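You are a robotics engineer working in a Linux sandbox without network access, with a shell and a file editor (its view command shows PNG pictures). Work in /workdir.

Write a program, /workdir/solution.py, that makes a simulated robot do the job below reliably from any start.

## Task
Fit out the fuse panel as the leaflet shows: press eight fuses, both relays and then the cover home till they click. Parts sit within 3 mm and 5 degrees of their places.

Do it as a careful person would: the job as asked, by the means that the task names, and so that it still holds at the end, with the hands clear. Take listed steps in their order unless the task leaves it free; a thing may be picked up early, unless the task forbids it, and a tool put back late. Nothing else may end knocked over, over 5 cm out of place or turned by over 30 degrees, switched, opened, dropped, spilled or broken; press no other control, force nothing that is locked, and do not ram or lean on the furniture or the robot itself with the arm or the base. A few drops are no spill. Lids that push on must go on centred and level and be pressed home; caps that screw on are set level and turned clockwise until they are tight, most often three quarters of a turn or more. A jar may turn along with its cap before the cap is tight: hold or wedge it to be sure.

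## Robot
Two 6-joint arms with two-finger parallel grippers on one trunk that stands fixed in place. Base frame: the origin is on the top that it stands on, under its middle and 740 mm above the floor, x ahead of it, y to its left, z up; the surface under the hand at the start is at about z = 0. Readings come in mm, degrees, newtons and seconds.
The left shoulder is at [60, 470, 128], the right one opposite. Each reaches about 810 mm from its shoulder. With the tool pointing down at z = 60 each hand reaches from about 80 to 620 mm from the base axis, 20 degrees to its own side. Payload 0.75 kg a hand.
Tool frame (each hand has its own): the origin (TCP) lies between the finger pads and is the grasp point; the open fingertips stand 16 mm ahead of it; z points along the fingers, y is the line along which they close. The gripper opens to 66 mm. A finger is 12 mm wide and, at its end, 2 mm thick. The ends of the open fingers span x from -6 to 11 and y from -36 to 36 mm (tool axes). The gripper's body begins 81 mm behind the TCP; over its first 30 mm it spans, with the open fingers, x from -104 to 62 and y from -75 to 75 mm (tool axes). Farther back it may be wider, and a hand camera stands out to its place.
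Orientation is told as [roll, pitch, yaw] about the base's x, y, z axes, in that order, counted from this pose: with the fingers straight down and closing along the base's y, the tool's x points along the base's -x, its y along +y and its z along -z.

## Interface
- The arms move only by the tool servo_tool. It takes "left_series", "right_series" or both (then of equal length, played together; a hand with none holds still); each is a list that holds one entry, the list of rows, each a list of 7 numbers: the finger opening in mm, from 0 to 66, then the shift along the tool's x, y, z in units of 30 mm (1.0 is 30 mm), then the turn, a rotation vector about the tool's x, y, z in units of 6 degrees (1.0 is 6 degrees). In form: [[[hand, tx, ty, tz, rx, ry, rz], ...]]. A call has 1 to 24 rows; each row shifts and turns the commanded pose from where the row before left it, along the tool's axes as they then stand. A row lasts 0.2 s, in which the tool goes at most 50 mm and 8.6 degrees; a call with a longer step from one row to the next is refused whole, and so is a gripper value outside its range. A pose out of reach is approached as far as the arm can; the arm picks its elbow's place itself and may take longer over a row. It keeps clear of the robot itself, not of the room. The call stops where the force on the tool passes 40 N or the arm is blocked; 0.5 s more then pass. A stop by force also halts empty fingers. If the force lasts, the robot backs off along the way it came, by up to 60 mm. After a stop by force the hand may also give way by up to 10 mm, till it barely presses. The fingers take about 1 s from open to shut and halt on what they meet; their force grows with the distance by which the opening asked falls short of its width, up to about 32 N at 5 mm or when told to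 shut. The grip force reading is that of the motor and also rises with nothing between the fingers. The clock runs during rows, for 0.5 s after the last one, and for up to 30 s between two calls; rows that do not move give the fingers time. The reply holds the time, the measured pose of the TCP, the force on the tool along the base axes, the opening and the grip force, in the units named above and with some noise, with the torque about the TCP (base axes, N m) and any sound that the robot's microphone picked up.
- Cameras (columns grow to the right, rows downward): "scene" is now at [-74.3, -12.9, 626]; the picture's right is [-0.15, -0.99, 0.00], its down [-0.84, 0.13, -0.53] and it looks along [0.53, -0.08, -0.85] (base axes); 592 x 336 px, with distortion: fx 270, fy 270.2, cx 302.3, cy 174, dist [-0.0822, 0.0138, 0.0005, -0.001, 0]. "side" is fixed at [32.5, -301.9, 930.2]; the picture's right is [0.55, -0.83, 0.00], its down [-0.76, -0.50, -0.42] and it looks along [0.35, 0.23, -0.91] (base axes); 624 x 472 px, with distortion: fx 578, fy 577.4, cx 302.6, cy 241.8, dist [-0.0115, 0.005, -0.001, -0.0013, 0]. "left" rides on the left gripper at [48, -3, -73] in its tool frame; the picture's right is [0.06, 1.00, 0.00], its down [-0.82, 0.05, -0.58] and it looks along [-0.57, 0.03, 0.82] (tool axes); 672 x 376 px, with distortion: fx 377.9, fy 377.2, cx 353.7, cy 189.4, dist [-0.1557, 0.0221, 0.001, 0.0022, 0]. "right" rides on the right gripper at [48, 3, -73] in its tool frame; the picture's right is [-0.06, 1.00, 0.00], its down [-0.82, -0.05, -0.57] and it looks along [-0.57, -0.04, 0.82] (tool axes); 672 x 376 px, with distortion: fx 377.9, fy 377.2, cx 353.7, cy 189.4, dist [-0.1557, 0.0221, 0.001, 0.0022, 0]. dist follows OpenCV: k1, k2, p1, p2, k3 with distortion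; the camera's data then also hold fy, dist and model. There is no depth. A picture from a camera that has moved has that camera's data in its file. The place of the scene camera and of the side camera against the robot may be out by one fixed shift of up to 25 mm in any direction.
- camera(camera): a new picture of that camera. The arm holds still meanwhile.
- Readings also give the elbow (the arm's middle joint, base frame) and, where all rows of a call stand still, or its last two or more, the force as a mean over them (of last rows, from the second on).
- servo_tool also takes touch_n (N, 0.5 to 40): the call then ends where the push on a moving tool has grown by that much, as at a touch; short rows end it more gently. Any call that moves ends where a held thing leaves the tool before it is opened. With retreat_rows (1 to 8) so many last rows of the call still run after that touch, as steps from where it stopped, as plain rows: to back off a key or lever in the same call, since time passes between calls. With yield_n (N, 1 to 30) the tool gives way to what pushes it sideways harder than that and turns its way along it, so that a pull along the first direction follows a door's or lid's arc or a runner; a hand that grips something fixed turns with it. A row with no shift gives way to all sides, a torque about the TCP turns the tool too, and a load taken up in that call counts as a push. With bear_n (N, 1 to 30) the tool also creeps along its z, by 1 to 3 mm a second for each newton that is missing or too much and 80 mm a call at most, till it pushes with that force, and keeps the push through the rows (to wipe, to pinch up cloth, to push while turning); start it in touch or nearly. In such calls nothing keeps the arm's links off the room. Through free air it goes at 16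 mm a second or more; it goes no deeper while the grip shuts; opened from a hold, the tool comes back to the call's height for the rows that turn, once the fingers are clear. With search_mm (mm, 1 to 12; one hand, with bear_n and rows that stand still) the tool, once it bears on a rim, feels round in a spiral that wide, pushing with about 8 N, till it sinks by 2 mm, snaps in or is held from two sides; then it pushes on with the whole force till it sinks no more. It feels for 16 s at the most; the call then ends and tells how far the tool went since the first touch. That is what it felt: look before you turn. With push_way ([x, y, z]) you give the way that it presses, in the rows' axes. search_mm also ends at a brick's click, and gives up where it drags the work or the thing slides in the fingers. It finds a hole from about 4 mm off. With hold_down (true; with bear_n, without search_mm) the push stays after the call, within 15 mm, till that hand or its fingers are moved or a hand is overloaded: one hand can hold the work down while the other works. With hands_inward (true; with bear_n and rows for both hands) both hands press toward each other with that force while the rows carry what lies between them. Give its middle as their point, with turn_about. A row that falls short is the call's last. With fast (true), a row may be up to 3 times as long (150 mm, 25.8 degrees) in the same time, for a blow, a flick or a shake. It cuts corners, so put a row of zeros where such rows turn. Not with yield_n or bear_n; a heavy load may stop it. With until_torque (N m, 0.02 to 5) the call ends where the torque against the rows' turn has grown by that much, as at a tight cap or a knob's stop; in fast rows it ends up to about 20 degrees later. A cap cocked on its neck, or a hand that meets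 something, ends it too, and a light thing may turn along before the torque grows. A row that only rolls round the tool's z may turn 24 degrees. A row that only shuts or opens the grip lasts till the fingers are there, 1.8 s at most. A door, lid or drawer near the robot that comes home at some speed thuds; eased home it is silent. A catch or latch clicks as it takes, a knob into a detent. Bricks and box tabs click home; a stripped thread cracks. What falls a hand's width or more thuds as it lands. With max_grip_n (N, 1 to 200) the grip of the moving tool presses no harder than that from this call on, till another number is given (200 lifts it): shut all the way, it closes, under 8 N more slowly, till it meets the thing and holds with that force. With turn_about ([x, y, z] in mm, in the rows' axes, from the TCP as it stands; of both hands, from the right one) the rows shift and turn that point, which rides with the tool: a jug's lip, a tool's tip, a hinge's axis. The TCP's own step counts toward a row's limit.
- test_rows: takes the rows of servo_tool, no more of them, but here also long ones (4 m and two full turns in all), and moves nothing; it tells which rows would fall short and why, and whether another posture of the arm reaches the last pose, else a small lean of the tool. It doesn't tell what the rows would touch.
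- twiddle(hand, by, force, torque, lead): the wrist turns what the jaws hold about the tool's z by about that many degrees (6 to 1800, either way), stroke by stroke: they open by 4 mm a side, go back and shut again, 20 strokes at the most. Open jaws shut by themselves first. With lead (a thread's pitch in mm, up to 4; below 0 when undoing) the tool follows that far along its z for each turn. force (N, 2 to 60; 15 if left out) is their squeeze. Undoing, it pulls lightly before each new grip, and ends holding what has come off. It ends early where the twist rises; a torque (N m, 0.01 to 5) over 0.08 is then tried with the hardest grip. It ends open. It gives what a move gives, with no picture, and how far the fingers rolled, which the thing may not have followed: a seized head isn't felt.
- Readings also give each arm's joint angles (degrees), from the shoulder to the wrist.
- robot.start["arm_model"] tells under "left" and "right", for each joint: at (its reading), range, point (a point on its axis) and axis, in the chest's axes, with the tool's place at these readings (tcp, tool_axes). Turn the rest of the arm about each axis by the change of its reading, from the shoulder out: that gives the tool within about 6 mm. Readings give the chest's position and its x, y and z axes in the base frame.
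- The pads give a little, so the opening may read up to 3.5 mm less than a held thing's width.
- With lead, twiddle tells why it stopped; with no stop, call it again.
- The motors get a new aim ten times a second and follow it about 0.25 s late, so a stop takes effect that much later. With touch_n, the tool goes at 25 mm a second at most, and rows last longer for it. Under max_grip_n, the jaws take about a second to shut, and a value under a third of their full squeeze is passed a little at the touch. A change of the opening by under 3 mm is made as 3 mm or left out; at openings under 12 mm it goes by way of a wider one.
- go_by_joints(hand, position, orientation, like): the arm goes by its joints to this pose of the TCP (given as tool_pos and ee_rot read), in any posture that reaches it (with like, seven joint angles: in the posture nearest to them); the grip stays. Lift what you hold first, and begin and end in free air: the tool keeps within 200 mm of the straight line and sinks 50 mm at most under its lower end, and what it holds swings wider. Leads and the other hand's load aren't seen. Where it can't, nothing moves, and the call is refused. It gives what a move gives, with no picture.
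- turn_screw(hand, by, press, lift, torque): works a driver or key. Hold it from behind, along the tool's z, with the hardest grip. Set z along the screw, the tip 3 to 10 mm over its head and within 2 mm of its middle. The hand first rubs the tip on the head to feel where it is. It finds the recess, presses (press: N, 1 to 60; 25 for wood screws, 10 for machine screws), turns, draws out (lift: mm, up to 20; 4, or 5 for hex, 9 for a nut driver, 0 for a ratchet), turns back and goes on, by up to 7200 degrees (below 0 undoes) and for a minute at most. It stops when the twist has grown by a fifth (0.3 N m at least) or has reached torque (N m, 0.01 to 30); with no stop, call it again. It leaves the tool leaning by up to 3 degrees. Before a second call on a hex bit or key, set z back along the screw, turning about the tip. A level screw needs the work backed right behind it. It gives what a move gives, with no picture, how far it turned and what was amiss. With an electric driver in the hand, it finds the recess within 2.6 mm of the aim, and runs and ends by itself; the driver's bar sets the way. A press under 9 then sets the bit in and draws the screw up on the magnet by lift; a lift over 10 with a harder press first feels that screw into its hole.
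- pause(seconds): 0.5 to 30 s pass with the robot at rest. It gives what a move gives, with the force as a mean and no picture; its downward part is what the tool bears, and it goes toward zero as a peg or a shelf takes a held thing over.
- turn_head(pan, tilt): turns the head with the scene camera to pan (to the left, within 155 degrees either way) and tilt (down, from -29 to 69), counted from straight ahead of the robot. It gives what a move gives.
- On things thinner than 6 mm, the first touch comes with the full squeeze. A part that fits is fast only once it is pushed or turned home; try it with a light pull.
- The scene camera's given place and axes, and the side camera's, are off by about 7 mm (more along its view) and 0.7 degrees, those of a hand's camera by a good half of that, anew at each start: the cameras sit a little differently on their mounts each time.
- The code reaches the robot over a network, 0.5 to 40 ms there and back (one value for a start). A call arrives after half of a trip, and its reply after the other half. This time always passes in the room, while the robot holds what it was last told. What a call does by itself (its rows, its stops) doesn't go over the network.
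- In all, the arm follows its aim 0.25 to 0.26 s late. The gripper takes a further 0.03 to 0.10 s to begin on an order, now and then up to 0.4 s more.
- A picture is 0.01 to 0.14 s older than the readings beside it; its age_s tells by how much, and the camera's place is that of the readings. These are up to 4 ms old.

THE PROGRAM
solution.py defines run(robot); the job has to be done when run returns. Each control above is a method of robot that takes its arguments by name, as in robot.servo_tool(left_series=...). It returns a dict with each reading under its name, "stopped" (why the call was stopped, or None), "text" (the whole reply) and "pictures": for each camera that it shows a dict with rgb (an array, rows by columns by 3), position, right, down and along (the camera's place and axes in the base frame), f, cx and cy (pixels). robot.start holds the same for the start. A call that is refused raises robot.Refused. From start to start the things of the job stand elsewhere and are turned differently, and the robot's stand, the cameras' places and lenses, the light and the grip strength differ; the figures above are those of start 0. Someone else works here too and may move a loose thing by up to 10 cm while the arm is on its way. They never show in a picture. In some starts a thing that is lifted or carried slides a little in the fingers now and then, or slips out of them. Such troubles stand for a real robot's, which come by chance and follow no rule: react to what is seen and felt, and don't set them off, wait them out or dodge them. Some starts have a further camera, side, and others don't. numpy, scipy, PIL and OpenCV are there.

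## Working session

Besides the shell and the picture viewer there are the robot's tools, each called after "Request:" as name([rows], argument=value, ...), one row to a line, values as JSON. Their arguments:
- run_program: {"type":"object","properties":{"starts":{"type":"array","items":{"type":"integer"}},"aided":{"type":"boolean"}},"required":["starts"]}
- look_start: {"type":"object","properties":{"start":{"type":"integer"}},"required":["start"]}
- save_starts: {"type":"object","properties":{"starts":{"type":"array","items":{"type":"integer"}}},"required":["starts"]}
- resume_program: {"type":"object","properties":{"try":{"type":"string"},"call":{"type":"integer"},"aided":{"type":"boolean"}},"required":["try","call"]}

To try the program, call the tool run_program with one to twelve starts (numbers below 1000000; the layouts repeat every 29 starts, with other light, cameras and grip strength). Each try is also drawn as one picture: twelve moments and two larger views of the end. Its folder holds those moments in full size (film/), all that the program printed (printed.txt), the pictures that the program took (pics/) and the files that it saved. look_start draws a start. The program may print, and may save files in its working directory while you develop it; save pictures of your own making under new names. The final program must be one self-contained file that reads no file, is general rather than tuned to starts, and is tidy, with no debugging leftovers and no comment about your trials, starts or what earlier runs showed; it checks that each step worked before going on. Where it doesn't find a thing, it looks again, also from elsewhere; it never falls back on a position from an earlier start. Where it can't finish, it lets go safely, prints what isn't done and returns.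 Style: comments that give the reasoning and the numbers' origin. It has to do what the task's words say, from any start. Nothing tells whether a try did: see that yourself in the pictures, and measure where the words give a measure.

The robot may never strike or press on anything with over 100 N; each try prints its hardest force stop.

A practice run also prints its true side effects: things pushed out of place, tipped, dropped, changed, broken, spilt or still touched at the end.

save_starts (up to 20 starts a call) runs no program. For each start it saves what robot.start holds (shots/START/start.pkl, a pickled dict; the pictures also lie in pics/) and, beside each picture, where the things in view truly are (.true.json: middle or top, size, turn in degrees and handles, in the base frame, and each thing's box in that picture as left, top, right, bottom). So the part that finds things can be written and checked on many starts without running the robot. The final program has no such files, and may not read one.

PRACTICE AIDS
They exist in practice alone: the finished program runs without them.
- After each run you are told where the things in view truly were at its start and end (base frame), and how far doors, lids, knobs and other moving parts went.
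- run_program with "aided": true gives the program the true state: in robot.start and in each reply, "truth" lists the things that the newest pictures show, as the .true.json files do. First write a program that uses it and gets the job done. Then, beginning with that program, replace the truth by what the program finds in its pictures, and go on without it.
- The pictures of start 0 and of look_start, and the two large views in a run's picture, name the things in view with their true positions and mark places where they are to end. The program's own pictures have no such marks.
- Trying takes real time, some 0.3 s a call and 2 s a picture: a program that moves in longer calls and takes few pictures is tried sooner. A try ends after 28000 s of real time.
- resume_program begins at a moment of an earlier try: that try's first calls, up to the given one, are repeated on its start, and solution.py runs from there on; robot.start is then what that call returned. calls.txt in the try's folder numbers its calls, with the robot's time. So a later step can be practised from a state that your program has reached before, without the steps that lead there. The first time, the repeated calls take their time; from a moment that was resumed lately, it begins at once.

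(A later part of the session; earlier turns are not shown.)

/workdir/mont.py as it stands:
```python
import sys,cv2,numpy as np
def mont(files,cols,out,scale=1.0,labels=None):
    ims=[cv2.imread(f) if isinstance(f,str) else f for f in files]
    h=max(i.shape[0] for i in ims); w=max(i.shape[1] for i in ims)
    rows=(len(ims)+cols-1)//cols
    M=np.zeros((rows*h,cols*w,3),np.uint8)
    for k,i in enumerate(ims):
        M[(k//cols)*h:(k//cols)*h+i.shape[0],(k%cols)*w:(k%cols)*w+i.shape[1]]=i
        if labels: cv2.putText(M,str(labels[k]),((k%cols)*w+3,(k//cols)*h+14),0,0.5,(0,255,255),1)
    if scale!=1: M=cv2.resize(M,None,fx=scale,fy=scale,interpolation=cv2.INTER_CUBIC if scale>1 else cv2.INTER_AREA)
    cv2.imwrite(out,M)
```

View /workdir/runs/003_start0/film.png

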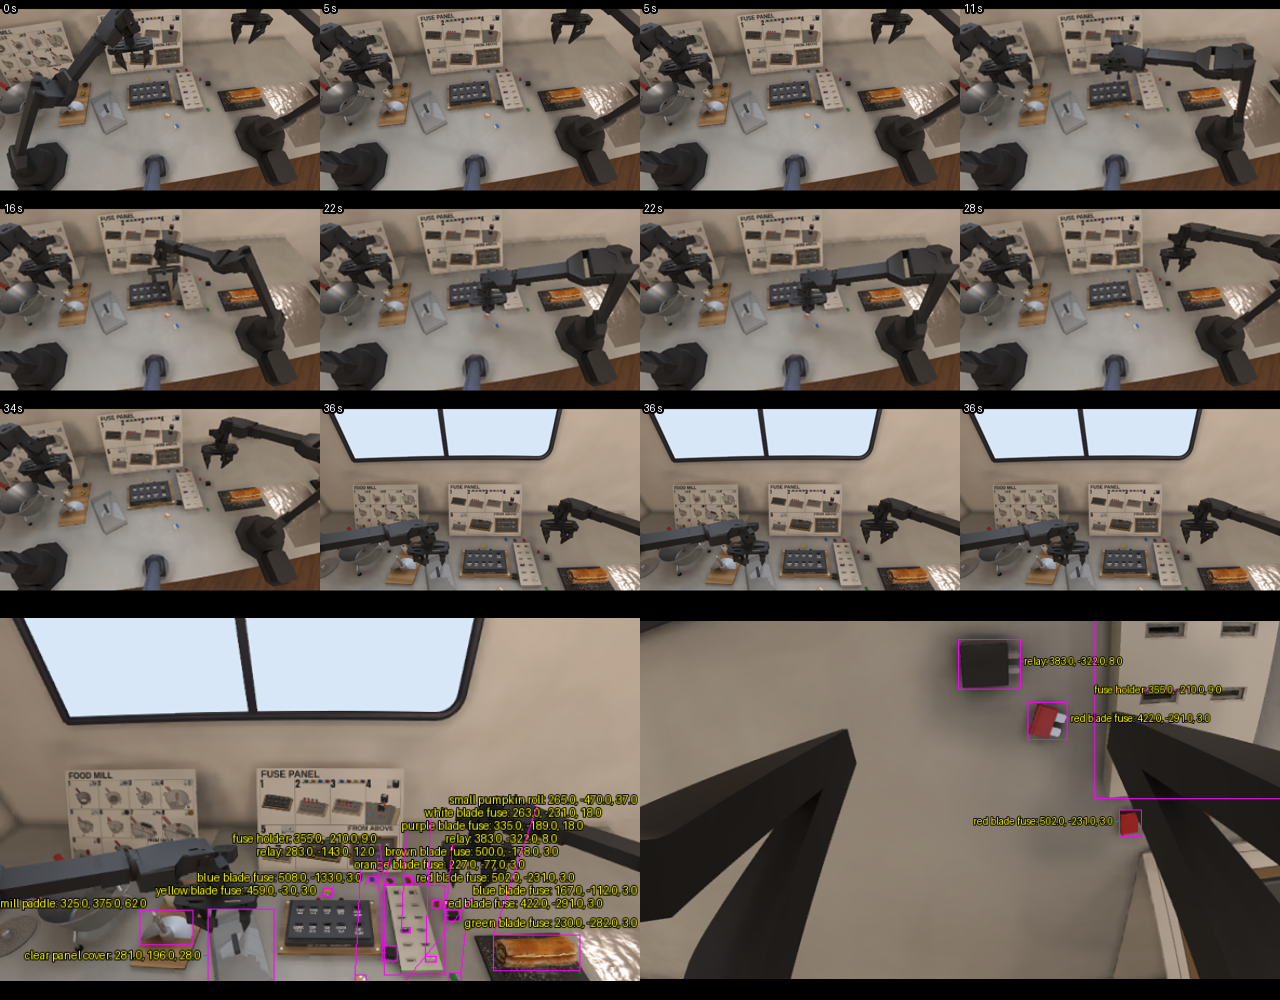

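```bash
cd /workdir; python3 -c "
from mont import *
import glob
fs=sorted(glob.glob('runs/003_start0/pics/*right.png'))[1:]+['runs/003_start0/pics/041_left.png']
ims=[cv2.rotate(cv2.imread(f),cv2.ROTATE_180) for f in fs]
mont(ims[:6],2,'v/a.png',1.4,labels=[f[-13:] for f in fs[:6]])
mont(ims[6:],2,'v/b.png',1.3,labels=[f[-13:] for f in fs[6:]])
"
```

```text
(no output)
```

View /workdir/v/a.png

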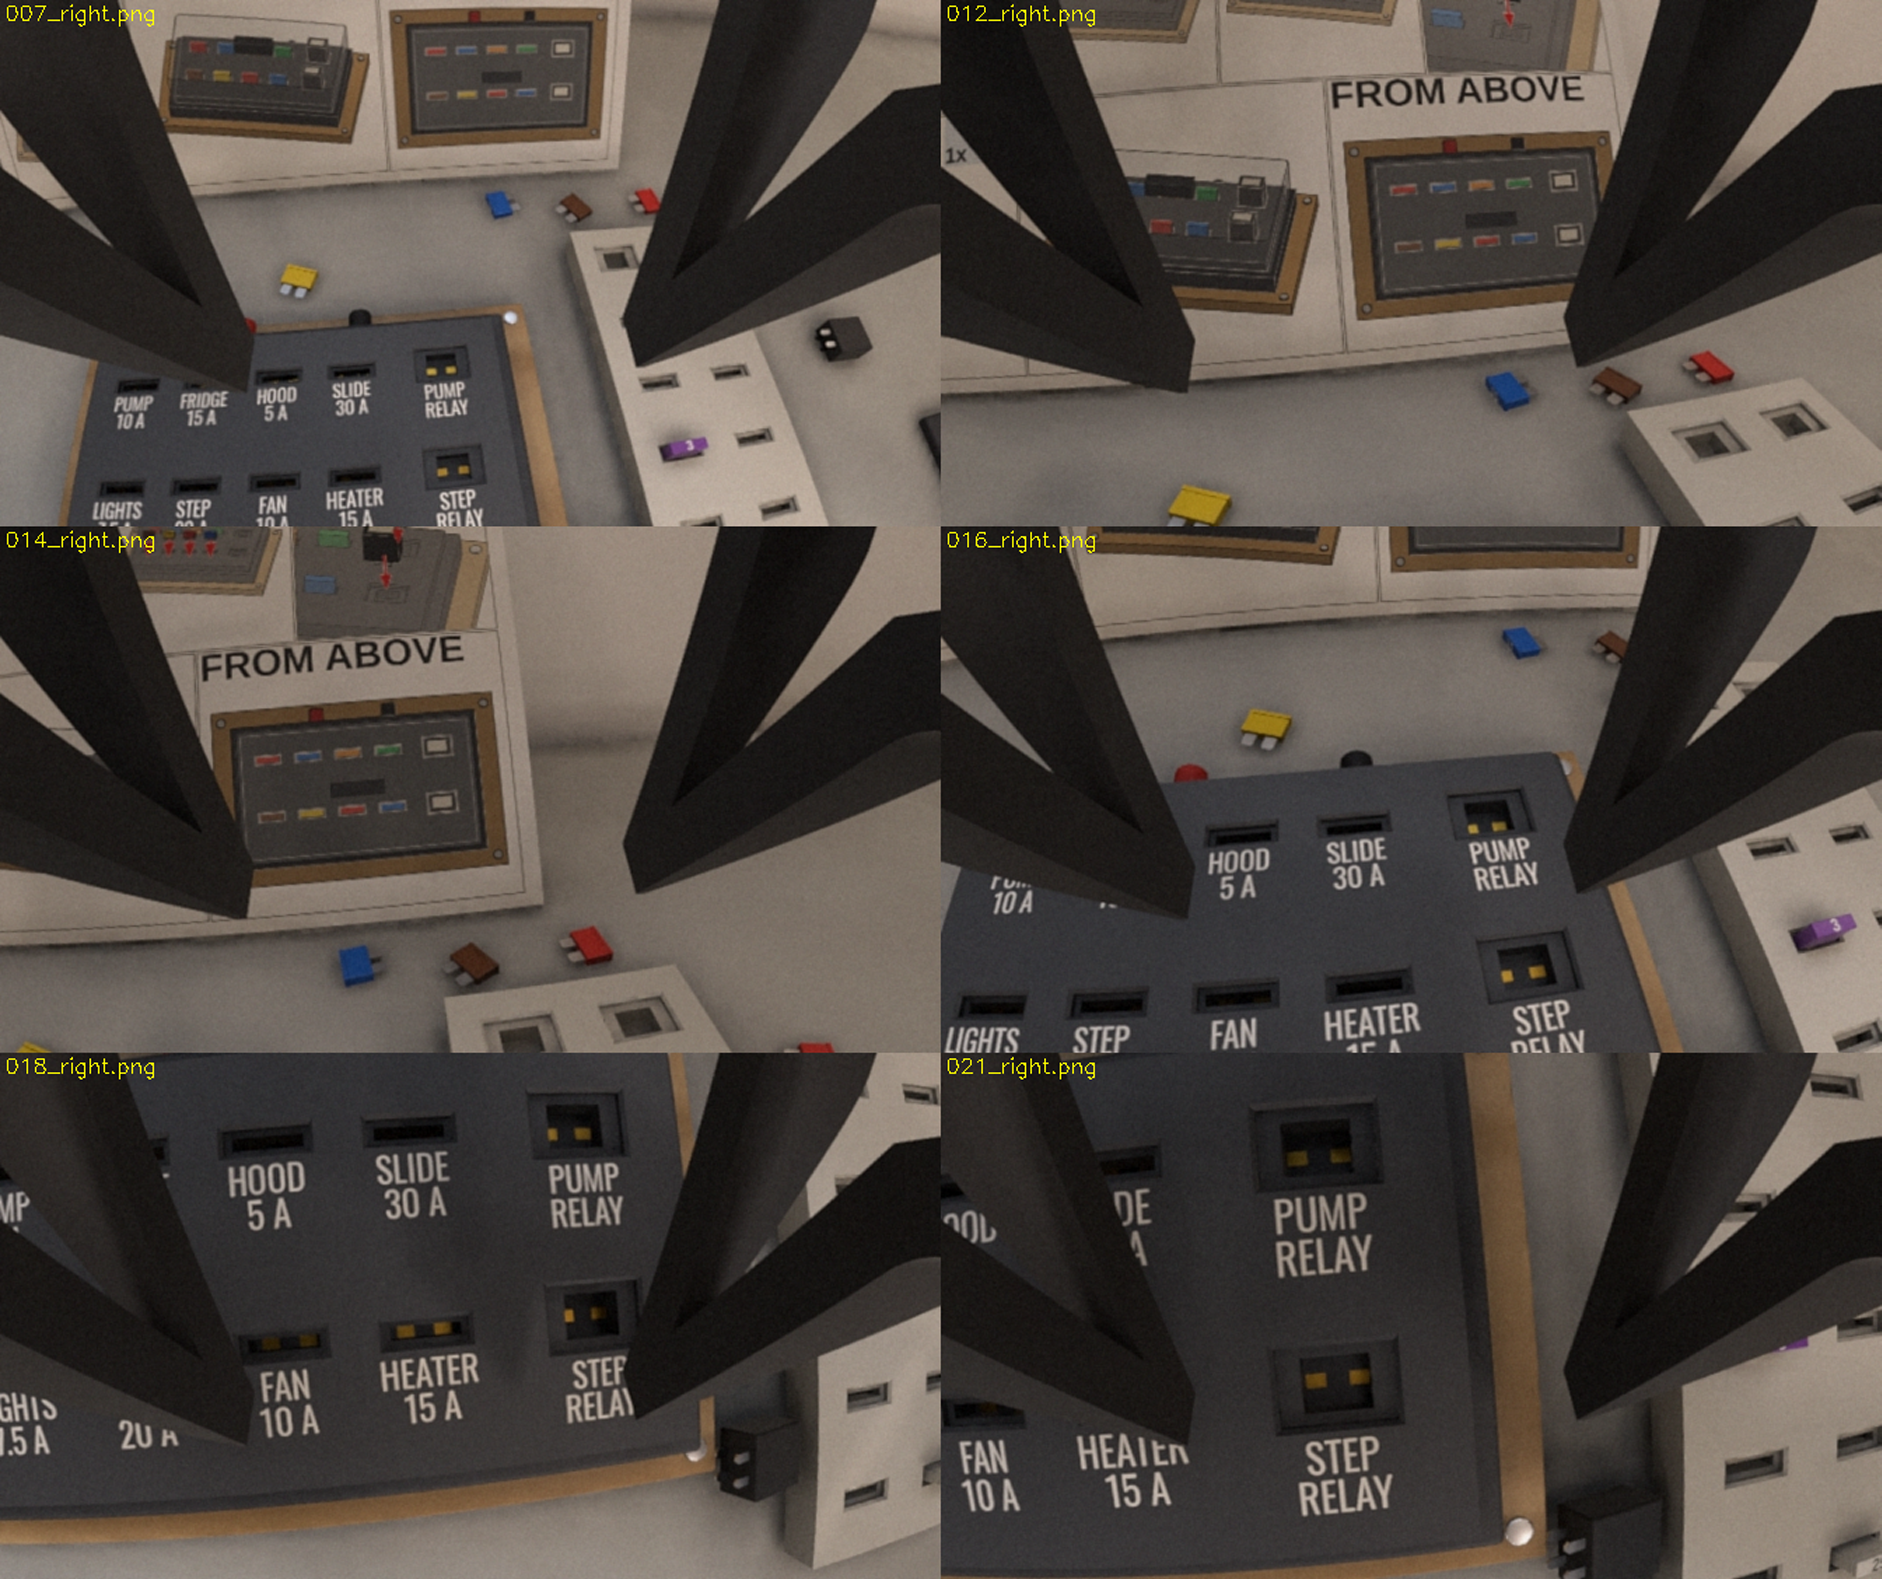

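View /workdir/v/b.png

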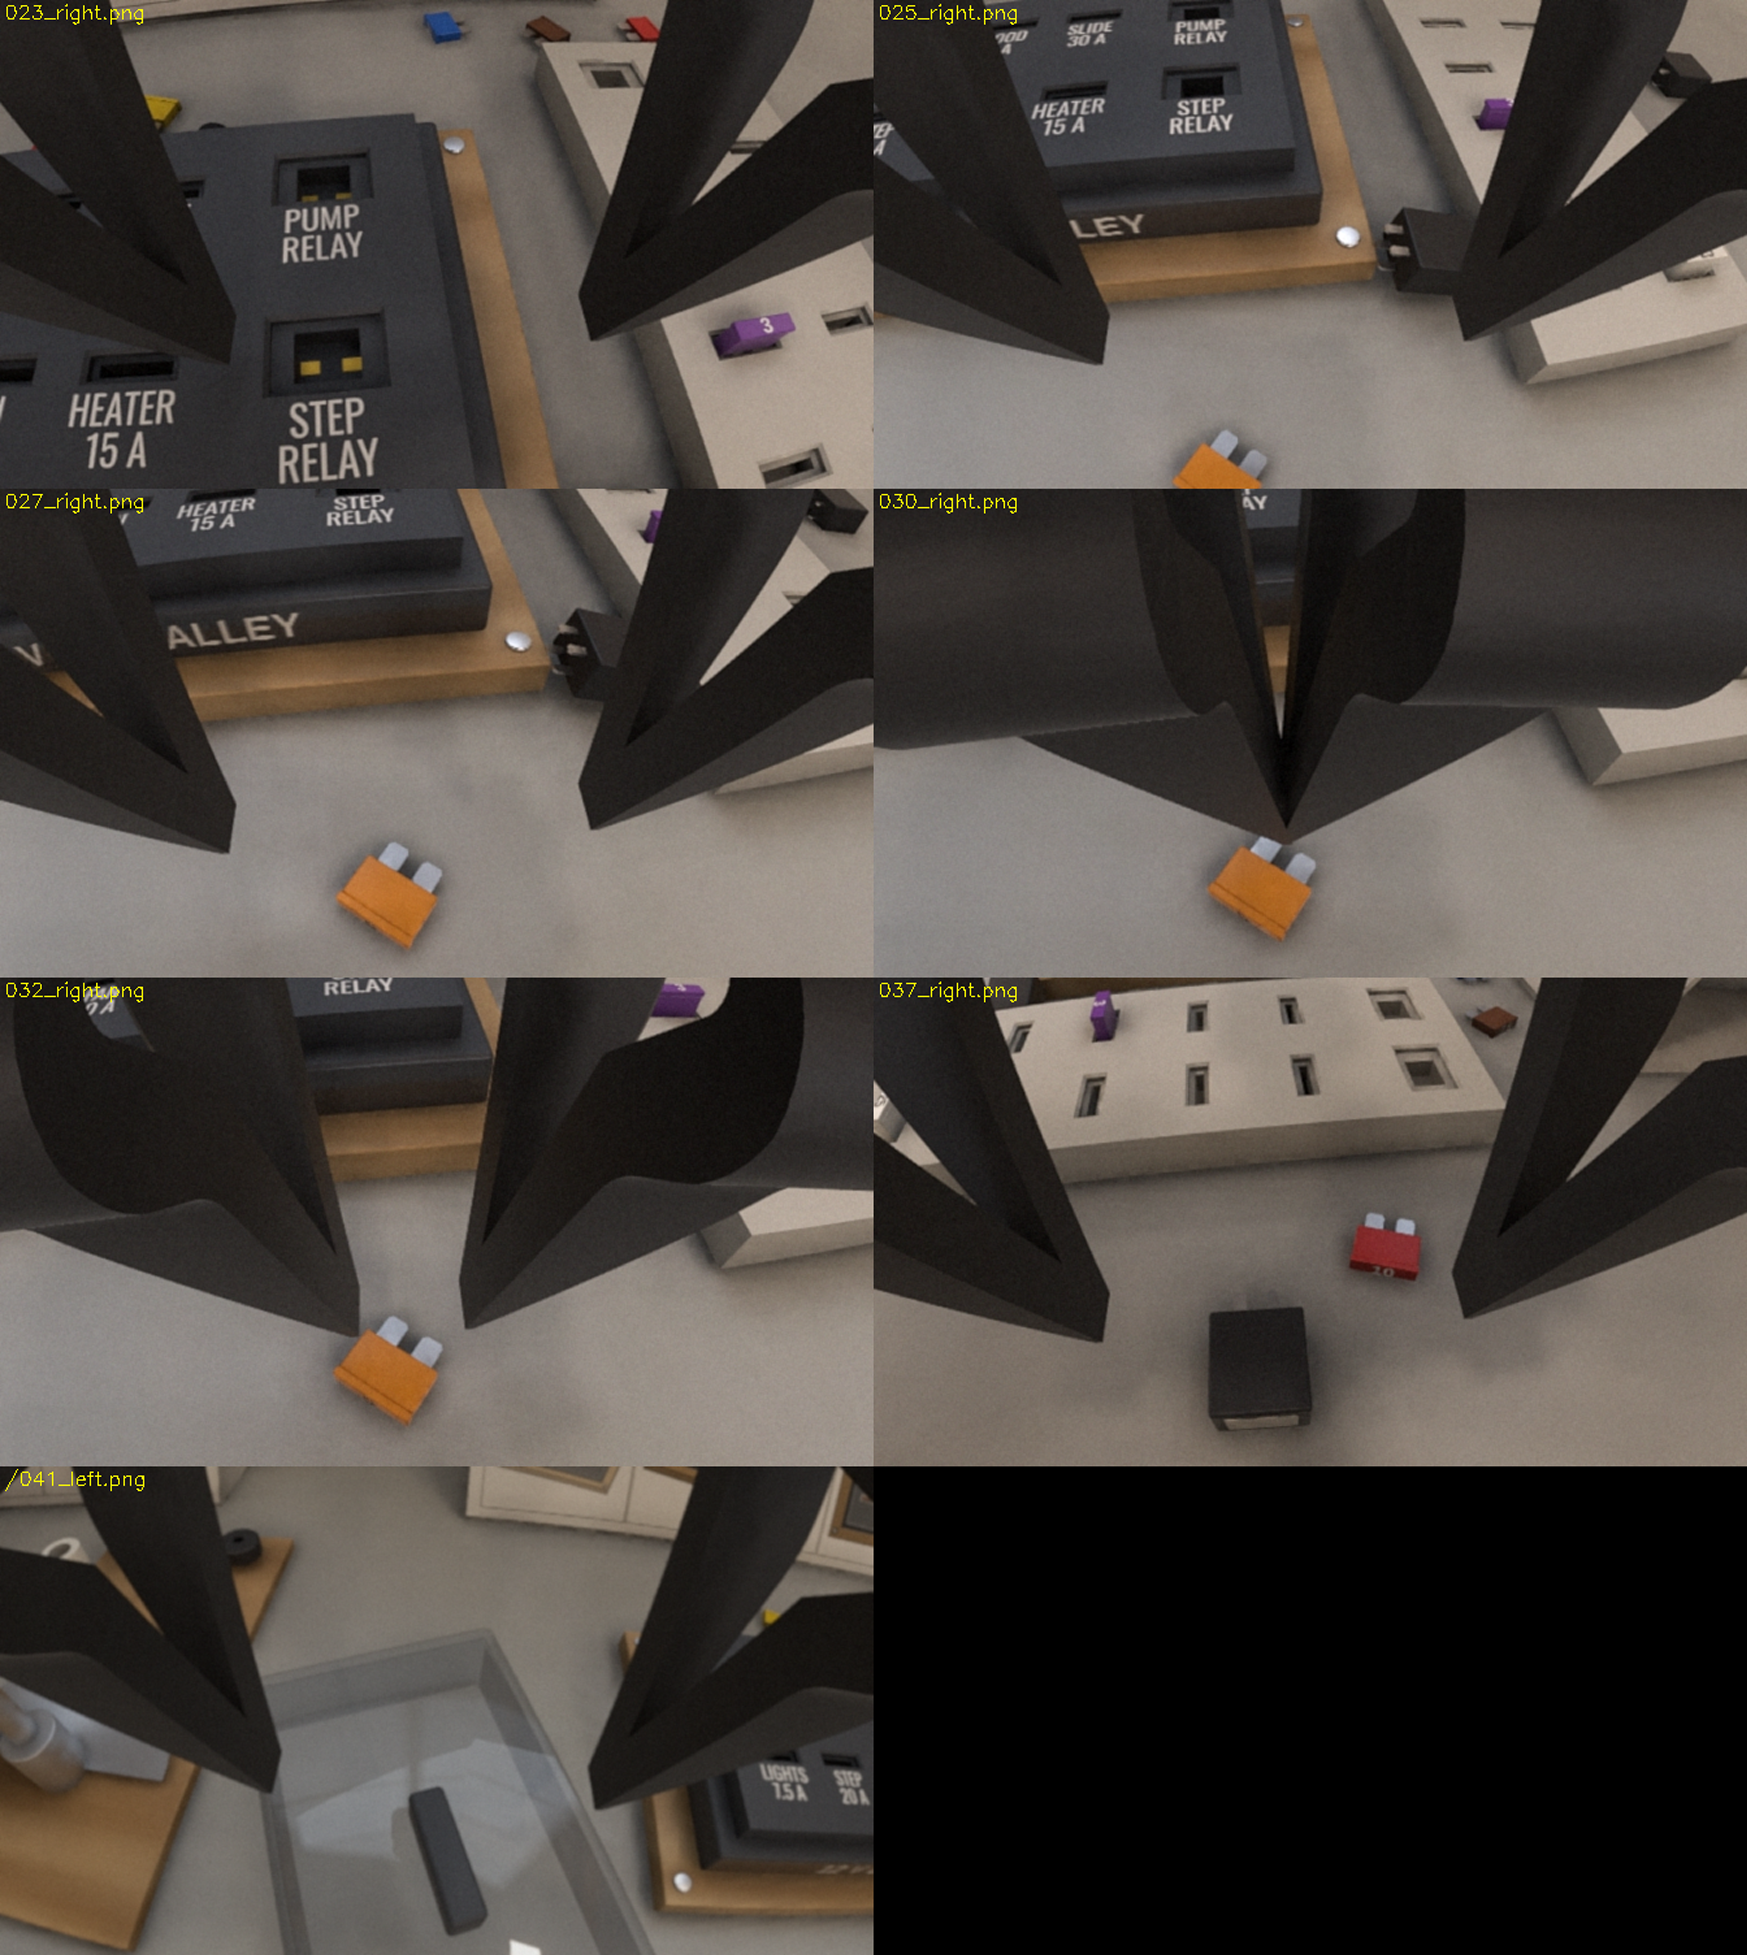

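```bash
cd /workdir; cat > kin.py <<'E'
import numpy as np, time, os, pickle
from scipy.spatial.transform import Rotation as Rot
R0=np.diag([-1.,1,-1])
def ori(r,p,y): return Rot.from_euler('xyz',[r,p,y],degrees=True).as_matrix()@R0
def rv(v): return Rot.from_rotvec(v).as_matrix()
def logR(R): return Rot.from_matrix(R).as_rotvec()
class Kin:
    def __init__(s,start,h):
        m=start['arm_model'][h]; idx=[0,1,3,4,5,6]; c=np.array(start['chest position'])
        s.idx=idx
        s.at=np.radians(np.array(m['at'])[idx]); s.pt=np.array(m['point'])[idx]+c; s.ax=np.array(m['axis'])[idx]
        s.ax/=np.linalg.norm(s.ax,axis=1)[:,None]
        s.p=np.array(m['tcp'])+c; s.R=Rot.from_matrix(np.array(m['tool_axes']).T).as_matrix()
    def fk(s,q,jac=False):
        R=np.eye(3);t=np.zeros(3);A=[];P=[]
        for i in range(6):
            A.append(R@s.ax[i]);P.append(R@s.pt[i]+t)
            Q=rv(s.ax[i]*(q[i]-s.at[i]))
            t=t+R@(s.pt[i]-Q@s.pt[i]);R=R@Q
        p=R@s.p+t
        if jac:
            A=np.array(A);P=np.array(P)
            return p,R@s.R,np.vstack([np.cross(A,p-P).T,A.T])
        return p,R@s.R
    def ik(s,p,R,q):
        q=np.array(q,float)
        for i in range(30):
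            pp,RR,J=s.fk(q,True)
            e=np.r_[p-pp,logR(R@RR.T)]
            if np.abs(e*[1,1,1,200,200,200]).max()<1e-4: break
            d=np.linalg.solve(J,e); q+=d/max(1,np.abs(d).max()/0.3)
        return q
E
cp kin.py solution.py; cat >> solution.py <<'E'
def run(robot):
    st=dict(robot.start); log=[]; t00=time.time()
    cmd={h:(np.array(st[h+'_tool_pos']), ori(*st[h+'_ee_rot'])) for h in('left','right')}
    def move(h,p,R,gap=66,n=None,hold=0,tag='',**kw):
        p=np.array(p,float); p0,Ra=cmd[h]
        v=logR(Ra.T@R)
        n=n or int(max(1,np.ceil(np.linalg.norm(p-p0)/35),np.ceil(np.degrees(np.linalg.norm(v))/8)))
        rows=[];Rk=Ra
        for k in range(n):
            rows.append([gap,*(Rk.T@(p-p0)/n/30),*(np.degrees(v)/n/6)])
            Rk=Rk@rv(v/n)
        rows+=[[gap,0,0,0,0,0,0]]*hold
        rows=[[float(v) for v in r] for r in rows]
        r=robot.servo_tool(**{h+'_series':[rows]},**kw)
        st.update(r); cmd[h]=(p,R)
        log.append(dict(kind='move',h=h,p=p,R=R,tag=tag,r=r,n=n,hold=hold))
    def pic(c):
        r=robot.camera(camera=c); log.append(dict(kind='pic',c=c,pic=r['pictures'][c],st={k:v for k,v in st.items() if k not in('pictures','arm_model')}))
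    rng=np.random.default_rng(0)
    move('left',[330,300,260.],ori(0,0,0))
    y0=-60
    move('right',[330,y0,200.],ori(0,0,0))
    r=robot.go_by_joints(hand='right',position=[330,y0,160.],orientation=[0,20,0]); print(r['text']); st.update(r)
    cmd['right']=(np.array([330,y0,160.]),ori(0,20,0))
    move('right',[330,y0,160.],ori(0,20,0),tag='z')
    for p,o in [([330,y0,160],(0,35,0)),([350,y0,120],(0,35,0)),([350,y0+40,100],(0,35,0)),([350,y0-40,100],(0,35,0)),([380,y0,90],(0,40,0)),([330,y0,70],(0,40,0)),([330,y0+50,70],(0,40,0)),([370,y0+50,70],(0,40,0)),([370,y0-10,70],(0,40,0)),
                ([330,y0,130],(0,0,0)),([300,y0,80],(0,0,0)),([300,y0+50,80],(0,0,0)),([300,y0,80],(0,-25,0)),([330,y0,100],(0,0,45)),([330,y0-30,100],(0,0,90)),([350,y0-60,100],(0,20,90)),([330,y0,120],(0,0,0)),([330,y0+40,100],(0,0,-45)),([350,y0+60,100],(0,0,-90)),([330,y0,120],(0,20,0))]:
        move('right',p,ori(*o),hold=2); pic('right')
    for base,o in [(np.array([350,y0,100.]),(0,40,0)),(np.array([220,-150,80.]),(0,0,0))]:
        move('right',base,ori(*o))
        # ramps
        for ax in range(3):
            for d in [2,4,6,8,10,8,6,4,2,0,-2,-4,-6,-4,-2,0]:
                p=base.copy();p[ax]+=d
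                move('right',p,ori(*o),tag='ramp')
                if o[1]==40 and ax<3 and d in(10,-6,2): pic('right')
        for k in range(6): move('right',base,ori(*o),tag='still',hold=3)
        for k in range(25):
            move('right',base+rng.normal(0,5,3),rv(rng.normal(0,0.02,3))@ori(*o),tag='rand')
    pickle.dump(log,open('log.pkl','wb'))
    print('real',t00,time.time()-t00)
E
```

```text
(no output)
```

Request:
run_program(starts=[1,2,4])

```text
start 1: the program ran to its end; ended at 169 s after 216 calls; force stops 0; side effects: none; picture: runs/004_start1/film.png
truly, at the start (base frame, mm): red blade fuse middle [407.0, -395.0, 3.0], turned 58.0 degrees; blue blade fuse middle [498.0, -79.0, 3.0], turned -133.0 degrees; orange blade fuse middle [444.0, -169.0, 3.0], turned -116.0 degrees; green blade fuse middle [509.0, -330.0, 3.0], turned -66.0 degrees; brown blade fuse middle [501.0, -174.0, 3.0], turned 89.0 degrees; yellow blade fuse middle [133.0, -301.0, 3.0], turned -174.0 degrees; red blade fuse middle [226.0, -72.0, 3.0], turned 28.0 degrees; blue blade fuse middle [457.0, -44.0, 3.0], turned -95.0 degrees; relay middle [232.0, 20.0, 8.0], turned -175.0 degrees; relay middle [237.0, -146.0, 8.0], turned -163.0 degrees; clear panel cover middle [331.0, 171.0, 28.0], turned 176.0 degrees; purple blade fuse middle [335.0, -239.0, 18.0], turned -90.0 degrees; fuse holder middle [355.0, -260.0, 9.0], turned -90.0 degrees; white blade fuse middle [263.0, -281.0, 18.0], turned -90.0 degrees; brass crank nut middle [410.0, 290.0, 16.0], turned -90.0 degrees; leaflet middle [629.0, -60.0, 133.0], turned -90.0 degrees
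truly, at the end (base frame, mm): red blade fuse middle [407.0, -395.0, 3.0], turned 58.0 degrees; blue blade fuse middle [498.0, -79.0, 3.0], turned -133.0 degrees; orange blade fuse middle [444.0, -169.0, 3.0], turned -116.0 degrees; green blade fuse middle [509.0, -330.0, 3.0], turned -66.0 degrees; brown blade fuse middle [501.0, -174.0, 3.0], turned 89.0 degrees; yellow blade fuse middle [133.0, -301.0, 3.0], turned -174.0 degrees; red blade fuse middle [226.0, -72.0, 3.0], turned 28.0 degrees; blue blade fuse middle [457.0, -44.0, 3.0], turned -95.0 degrees; relay middle [232.0, 20.0, 8.0], turned -175.0 degrees; relay middle [237.0, -146.0, 8.0], turned -163.0 degrees; clear panel cover middle [331.0, 171.0, 28.0], turned 176.0 degrees; white blade fuse middle [263.0, -281.0, 18.0], turned -90.0 degrees; purple blade fuse middle [335.0, -239.0, 18.0], turned -90.0 degrees; fuse holder middle [355.0, -260.0, 9.0], turned -90.0 degrees; mill paddle middle [325.0, 325.0, 62.0], turned -90.0 degrees; bearing sleeve middle [410.0, 360.0, 32.0], turned -90.0 degrees
time_s: 5.2
left_tool_pos: [332.0, 299.9, 258.2]
left_ee_rot: [-0.6, 0.2, 0.2]
left_force: [4.1, -2.9, 0.8]
left_wrist_torque: [-0.06, -0.22, 0.01]
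left_finger_gap: 66.0
left_grip_force: 0.1
left_joint angles: [31.6, -7.2, 0.0, 92.4, 0.6, 94.7, 31.9]
left_elbow: [78.2, 459.1, 433.1]
right_tool_pos: [330.1, -62.4, 152.3]
right_ee_rot: [-1.2, 20.3, -0.7]
right_force: [-10.1, -11.4, -4.4]
right_wrist_torque: [0.13, -0.2, -0.05]
right_finger_gap: 66.0
right_grip_force: 0.0
right_joint angles: [50.4, 38.5, 0.0, 48.9, 15.5, 106.1, 53.4]
right_elbow: [209.0, -289.9, 326.0]
chest position: [-0.0, -0.1, 128.1]
chest axes: [[1.0, 0.0, 0.0], [0.0, 1.0, 0.0], [0.0, 0.0, 1.0]]
head pan, tilt: [-20.1, 58.2]
real 1798268311.9394798 151.97744750976562

start 2: the program ran to its end; ended at 167 s after 216 calls; force stops 0; side effects: none; picture: runs/004_start2/film.png
truly, at the start (base frame, mm): red blade fuse middle [453.0, -386.0, 3.0], turned -159.0 degrees; blue blade fuse middle [179.0, -230.0, 3.0], turned 2.0 degrees; orange blade fuse middle [481.0, -15.0, 3.0], turned -98.0 degrees; green blade fuse middle [505.0, -215.0, 3.0], turned -141.0 degrees; brown blade fuse middle [406.0, -385.0, 3.0], turned 39.0 degrees; yellow blade fuse middle [235.0, -49.0, 3.0], turned -126.0 degrees; red blade fuse middle [182.0, -114.0, 3.0], turned 172.0 degrees; blue blade fuse middle [490.0, -165.0, 3.0], turned -169.0 degrees; relay middle [480.0, -109.0, 8.0], turned -129.0 degrees; relay middle [124.0, -68.0, 8.0], turned 63.0 degrees; clear panel cover middle [277.0, 150.0, 28.0], turned -1.0 degrees; purple blade fuse middle [335.0, -239.0, 18.0], turned -90.0 degrees; white blade fuse middle [263.0, -281.0, 18.0], turned -90.0 degrees; fuse holder middle [355.0, -260.0, 9.0], turned -90.0 degrees; brass crank nut middle [410.0, 290.0, 16.0], turned -90.0 degrees; leaflet middle [629.0, -60.0, 133.0],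 turned -90.0 degrees
truly, at the end (base frame, mm): red blade fuse middle [453.0, -386.0, 3.0], turned -159.0 degrees; blue blade fuse middle [179.0, -230.0, 3.0], turned 2.0 degrees; orange blade fuse middle [481.0, -15.0, 3.0], turned -98.0 degrees; green blade fuse middle [505.0, -215.0, 3.0], turned -141.0 degrees; brown blade fuse middle [406.0, -385.0, 3.0], turned 39.0 degrees; yellow blade fuse middle [235.0, -49.0, 3.0], turned -126.0 degrees; red blade fuse middle [182.0, -114.0, 3.0], turned 172.0 degrees; blue blade fuse middle [490.0, -165.0, 3.0], turned -169.0 degrees; relay middle [480.0, -109.0, 8.0], turned -129.0 degrees; relay middle [124.0, -68.0, 8.0], turned 63.0 degrees; clear panel cover middle [277.0, 150.0, 28.0], turned -1.0 degrees; white blade fuse middle [263.0, -281.0, 18.0], turned -90.0 degrees; purple blade fuse middle [335.0, -239.0, 18.0], turned -90.0 degrees; fuse holder middle [355.0, -260.0, 9.0], turned -90.0 degrees; mill paddle middle [325.0, 325.0, 62.0], turned -90.0 degrees; bearing sleeve middle [410.0, 360.0, 32.0], turned -90.0 degrees
time_s: 4.9
left_tool_pos: [330.9, 299.9, 256.9]
left_ee_rot: [-0.3, 0.5, -0.1]
left_force: [6.0, -3.1, 3.4]
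left_wrist_torque: [0.15, 0.09, 0.02]
left_finger_gap: 66.0
left_grip_force: 0.0
left_joint angles: [31.8, -7.2, 0.0, 92.7, 0.5, 94.8, 31.8]
left_elbow: [78.0, 459.0, 432.9]
right_tool_pos: [330.2, -62.2, 152.5]
right_ee_rot: [-1.3, 20.4, -0.6]
right_force: [-9.4, -11.8, -3.3]
right_wrist_torque: [0.05, -0.12, -0.11]
right_finger_gap: 66.0
right_grip_force: 0.1
right_joint angles: [50.4, 38.8, 0.0, 48.4, 15.6, 106.4, 53.5]
right_elbow: [209.1, -289.0, 325.0]
chest position: [0.0, 0.0, 128.1]
chest axes: [[1.0, 0.0, 0.0], [0.0, 1.0, 0.0], [0.0, 0.0, 1.0]]
head pan, tilt: [3.6, 56.4]
real 1798268312.789545 153.0342664718628

start 4: the program ran to its end; ended at 168 s after 216 calls; force stops 0; side effects: none; picture: runs/004_start4/film.png
truly, at the start (base frame, mm): red blade fuse middle [258.0, -356.0, 3.0], turned -161.0 degrees; blue blade fuse middle [497.0, -209.0, 3.0], turned 55.0 degrees; orange blade fuse middle [477.0, -150.0, 3.0], turned -79.0 degrees; green blade fuse middle [460.0, -340.0, 3.0], turned 38.0 degrees; brown blade fuse middle [223.0, -223.0, 3.0], turned -126.0 degrees; yellow blade fuse middle [197.0, -306.0, 3.0], turned -119.0 degrees; red blade fuse middle [490.0, -94.0, 3.0], turned 167.0 degrees; blue blade fuse middle [203.0, -40.0, 3.0], turned 1.0 degrees; relay middle [155.0, -30.0, 8.0], turned -162.0 degrees; relay middle [141.0, -293.0, 8.0], turned 39.0 degrees; clear panel cover middle [260.0, 138.0, 28.0], turned -7.0 degrees; purple blade fuse middle [335.0, -239.0, 18.0], turned -90.0 degrees; white blade fuse middle [263.0, -281.0, 18.0], turned -90.0 degrees; fuse holder middle [355.0, -260.0, 9.0], turned -90.0 degrees; leaflet middle [629.0, -60.0, 133.0], turned -90.0 degrees; brass crank nut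 middle [410.0, 290.0, 16.0], turned -90.0 degrees
truly, at the end (base frame, mm): red blade fuse middle [258.0, -356.0, 3.0], turned -161.0 degrees; blue blade fuse middle [497.0, -209.0, 3.0], turned 55.0 degrees; orange blade fuse middle [477.0, -150.0, 3.0], turned -79.0 degrees; green blade fuse middle [460.0, -340.0, 3.0], turned 38.0 degrees; brown blade fuse middle [223.0, -223.0, 3.0], turned -126.0 degrees; yellow blade fuse middle [197.0, -306.0, 3.0], turned -119.0 degrees; red blade fuse middle [490.0, -94.0, 3.0], turned 167.0 degrees; blue blade fuse middle [203.0, -40.0, 3.0], turned 1.0 degrees; relay middle [155.0, -30.0, 8.0], turned -162.0 degrees; relay middle [141.0, -293.0, 8.0], turned 39.0 degrees; clear panel cover middle [260.0, 138.0, 28.0], turned -7.0 degrees; white blade fuse middle [263.0, -281.0, 18.0], turned -90.0 degrees; purple blade fuse middle [335.0, -239.0, 18.0], turned -90.0 degrees; fuse holder middle [355.0, -260.0, 9.0], turned -90.0 degrees; mill paddle middle [325.0, 325.0, 62.0], turned -90.0 degrees; bearing sleeve middle [410.0, 360.0, 32.0], turned -90.0 degrees
time_s: 5.7
left_tool_pos: [333.3, 298.5, 260.4]
left_ee_rot: [-0.6, 0.3, 0.2]
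left_force: [7.0, -3.7, 2.3]
left_wrist_torque: [-0.04, -0.22, 0.01]
left_finger_gap: 66.0
left_grip_force: 0.1
left_joint angles: [31.7, -6.8, 0.0, 91.6, 0.7, 95.2, 31.9]
left_elbow: [80.3, 458.1, 433.0]
right_tool_pos: [330.2, -62.5, 152.3]
right_ee_rot: [-0.9, 20.3, -0.6]
right_force: [-9.2, -10.3, -3.8]
right_wrist_torque: [0.12, -0.22, -0.08]
right_finger_gap: 66.0
right_grip_force: 0.0
right_joint angles: [50.4, 38.3, 0.0, 49.1, 15.6, 105.8, 53.3]
right_elbow: [208.0, -291.0, 326.0]
chest position: [-0.1, 0.0, 127.9]
chest axes: [[1.0, 0.0, 0.0], [0.0, 1.0, 0.0], [0.0, 0.0, 1.0]]
head pan, tilt: [-25.9, 56.3]
real 1798268309.6291409 151.18108654022217
```

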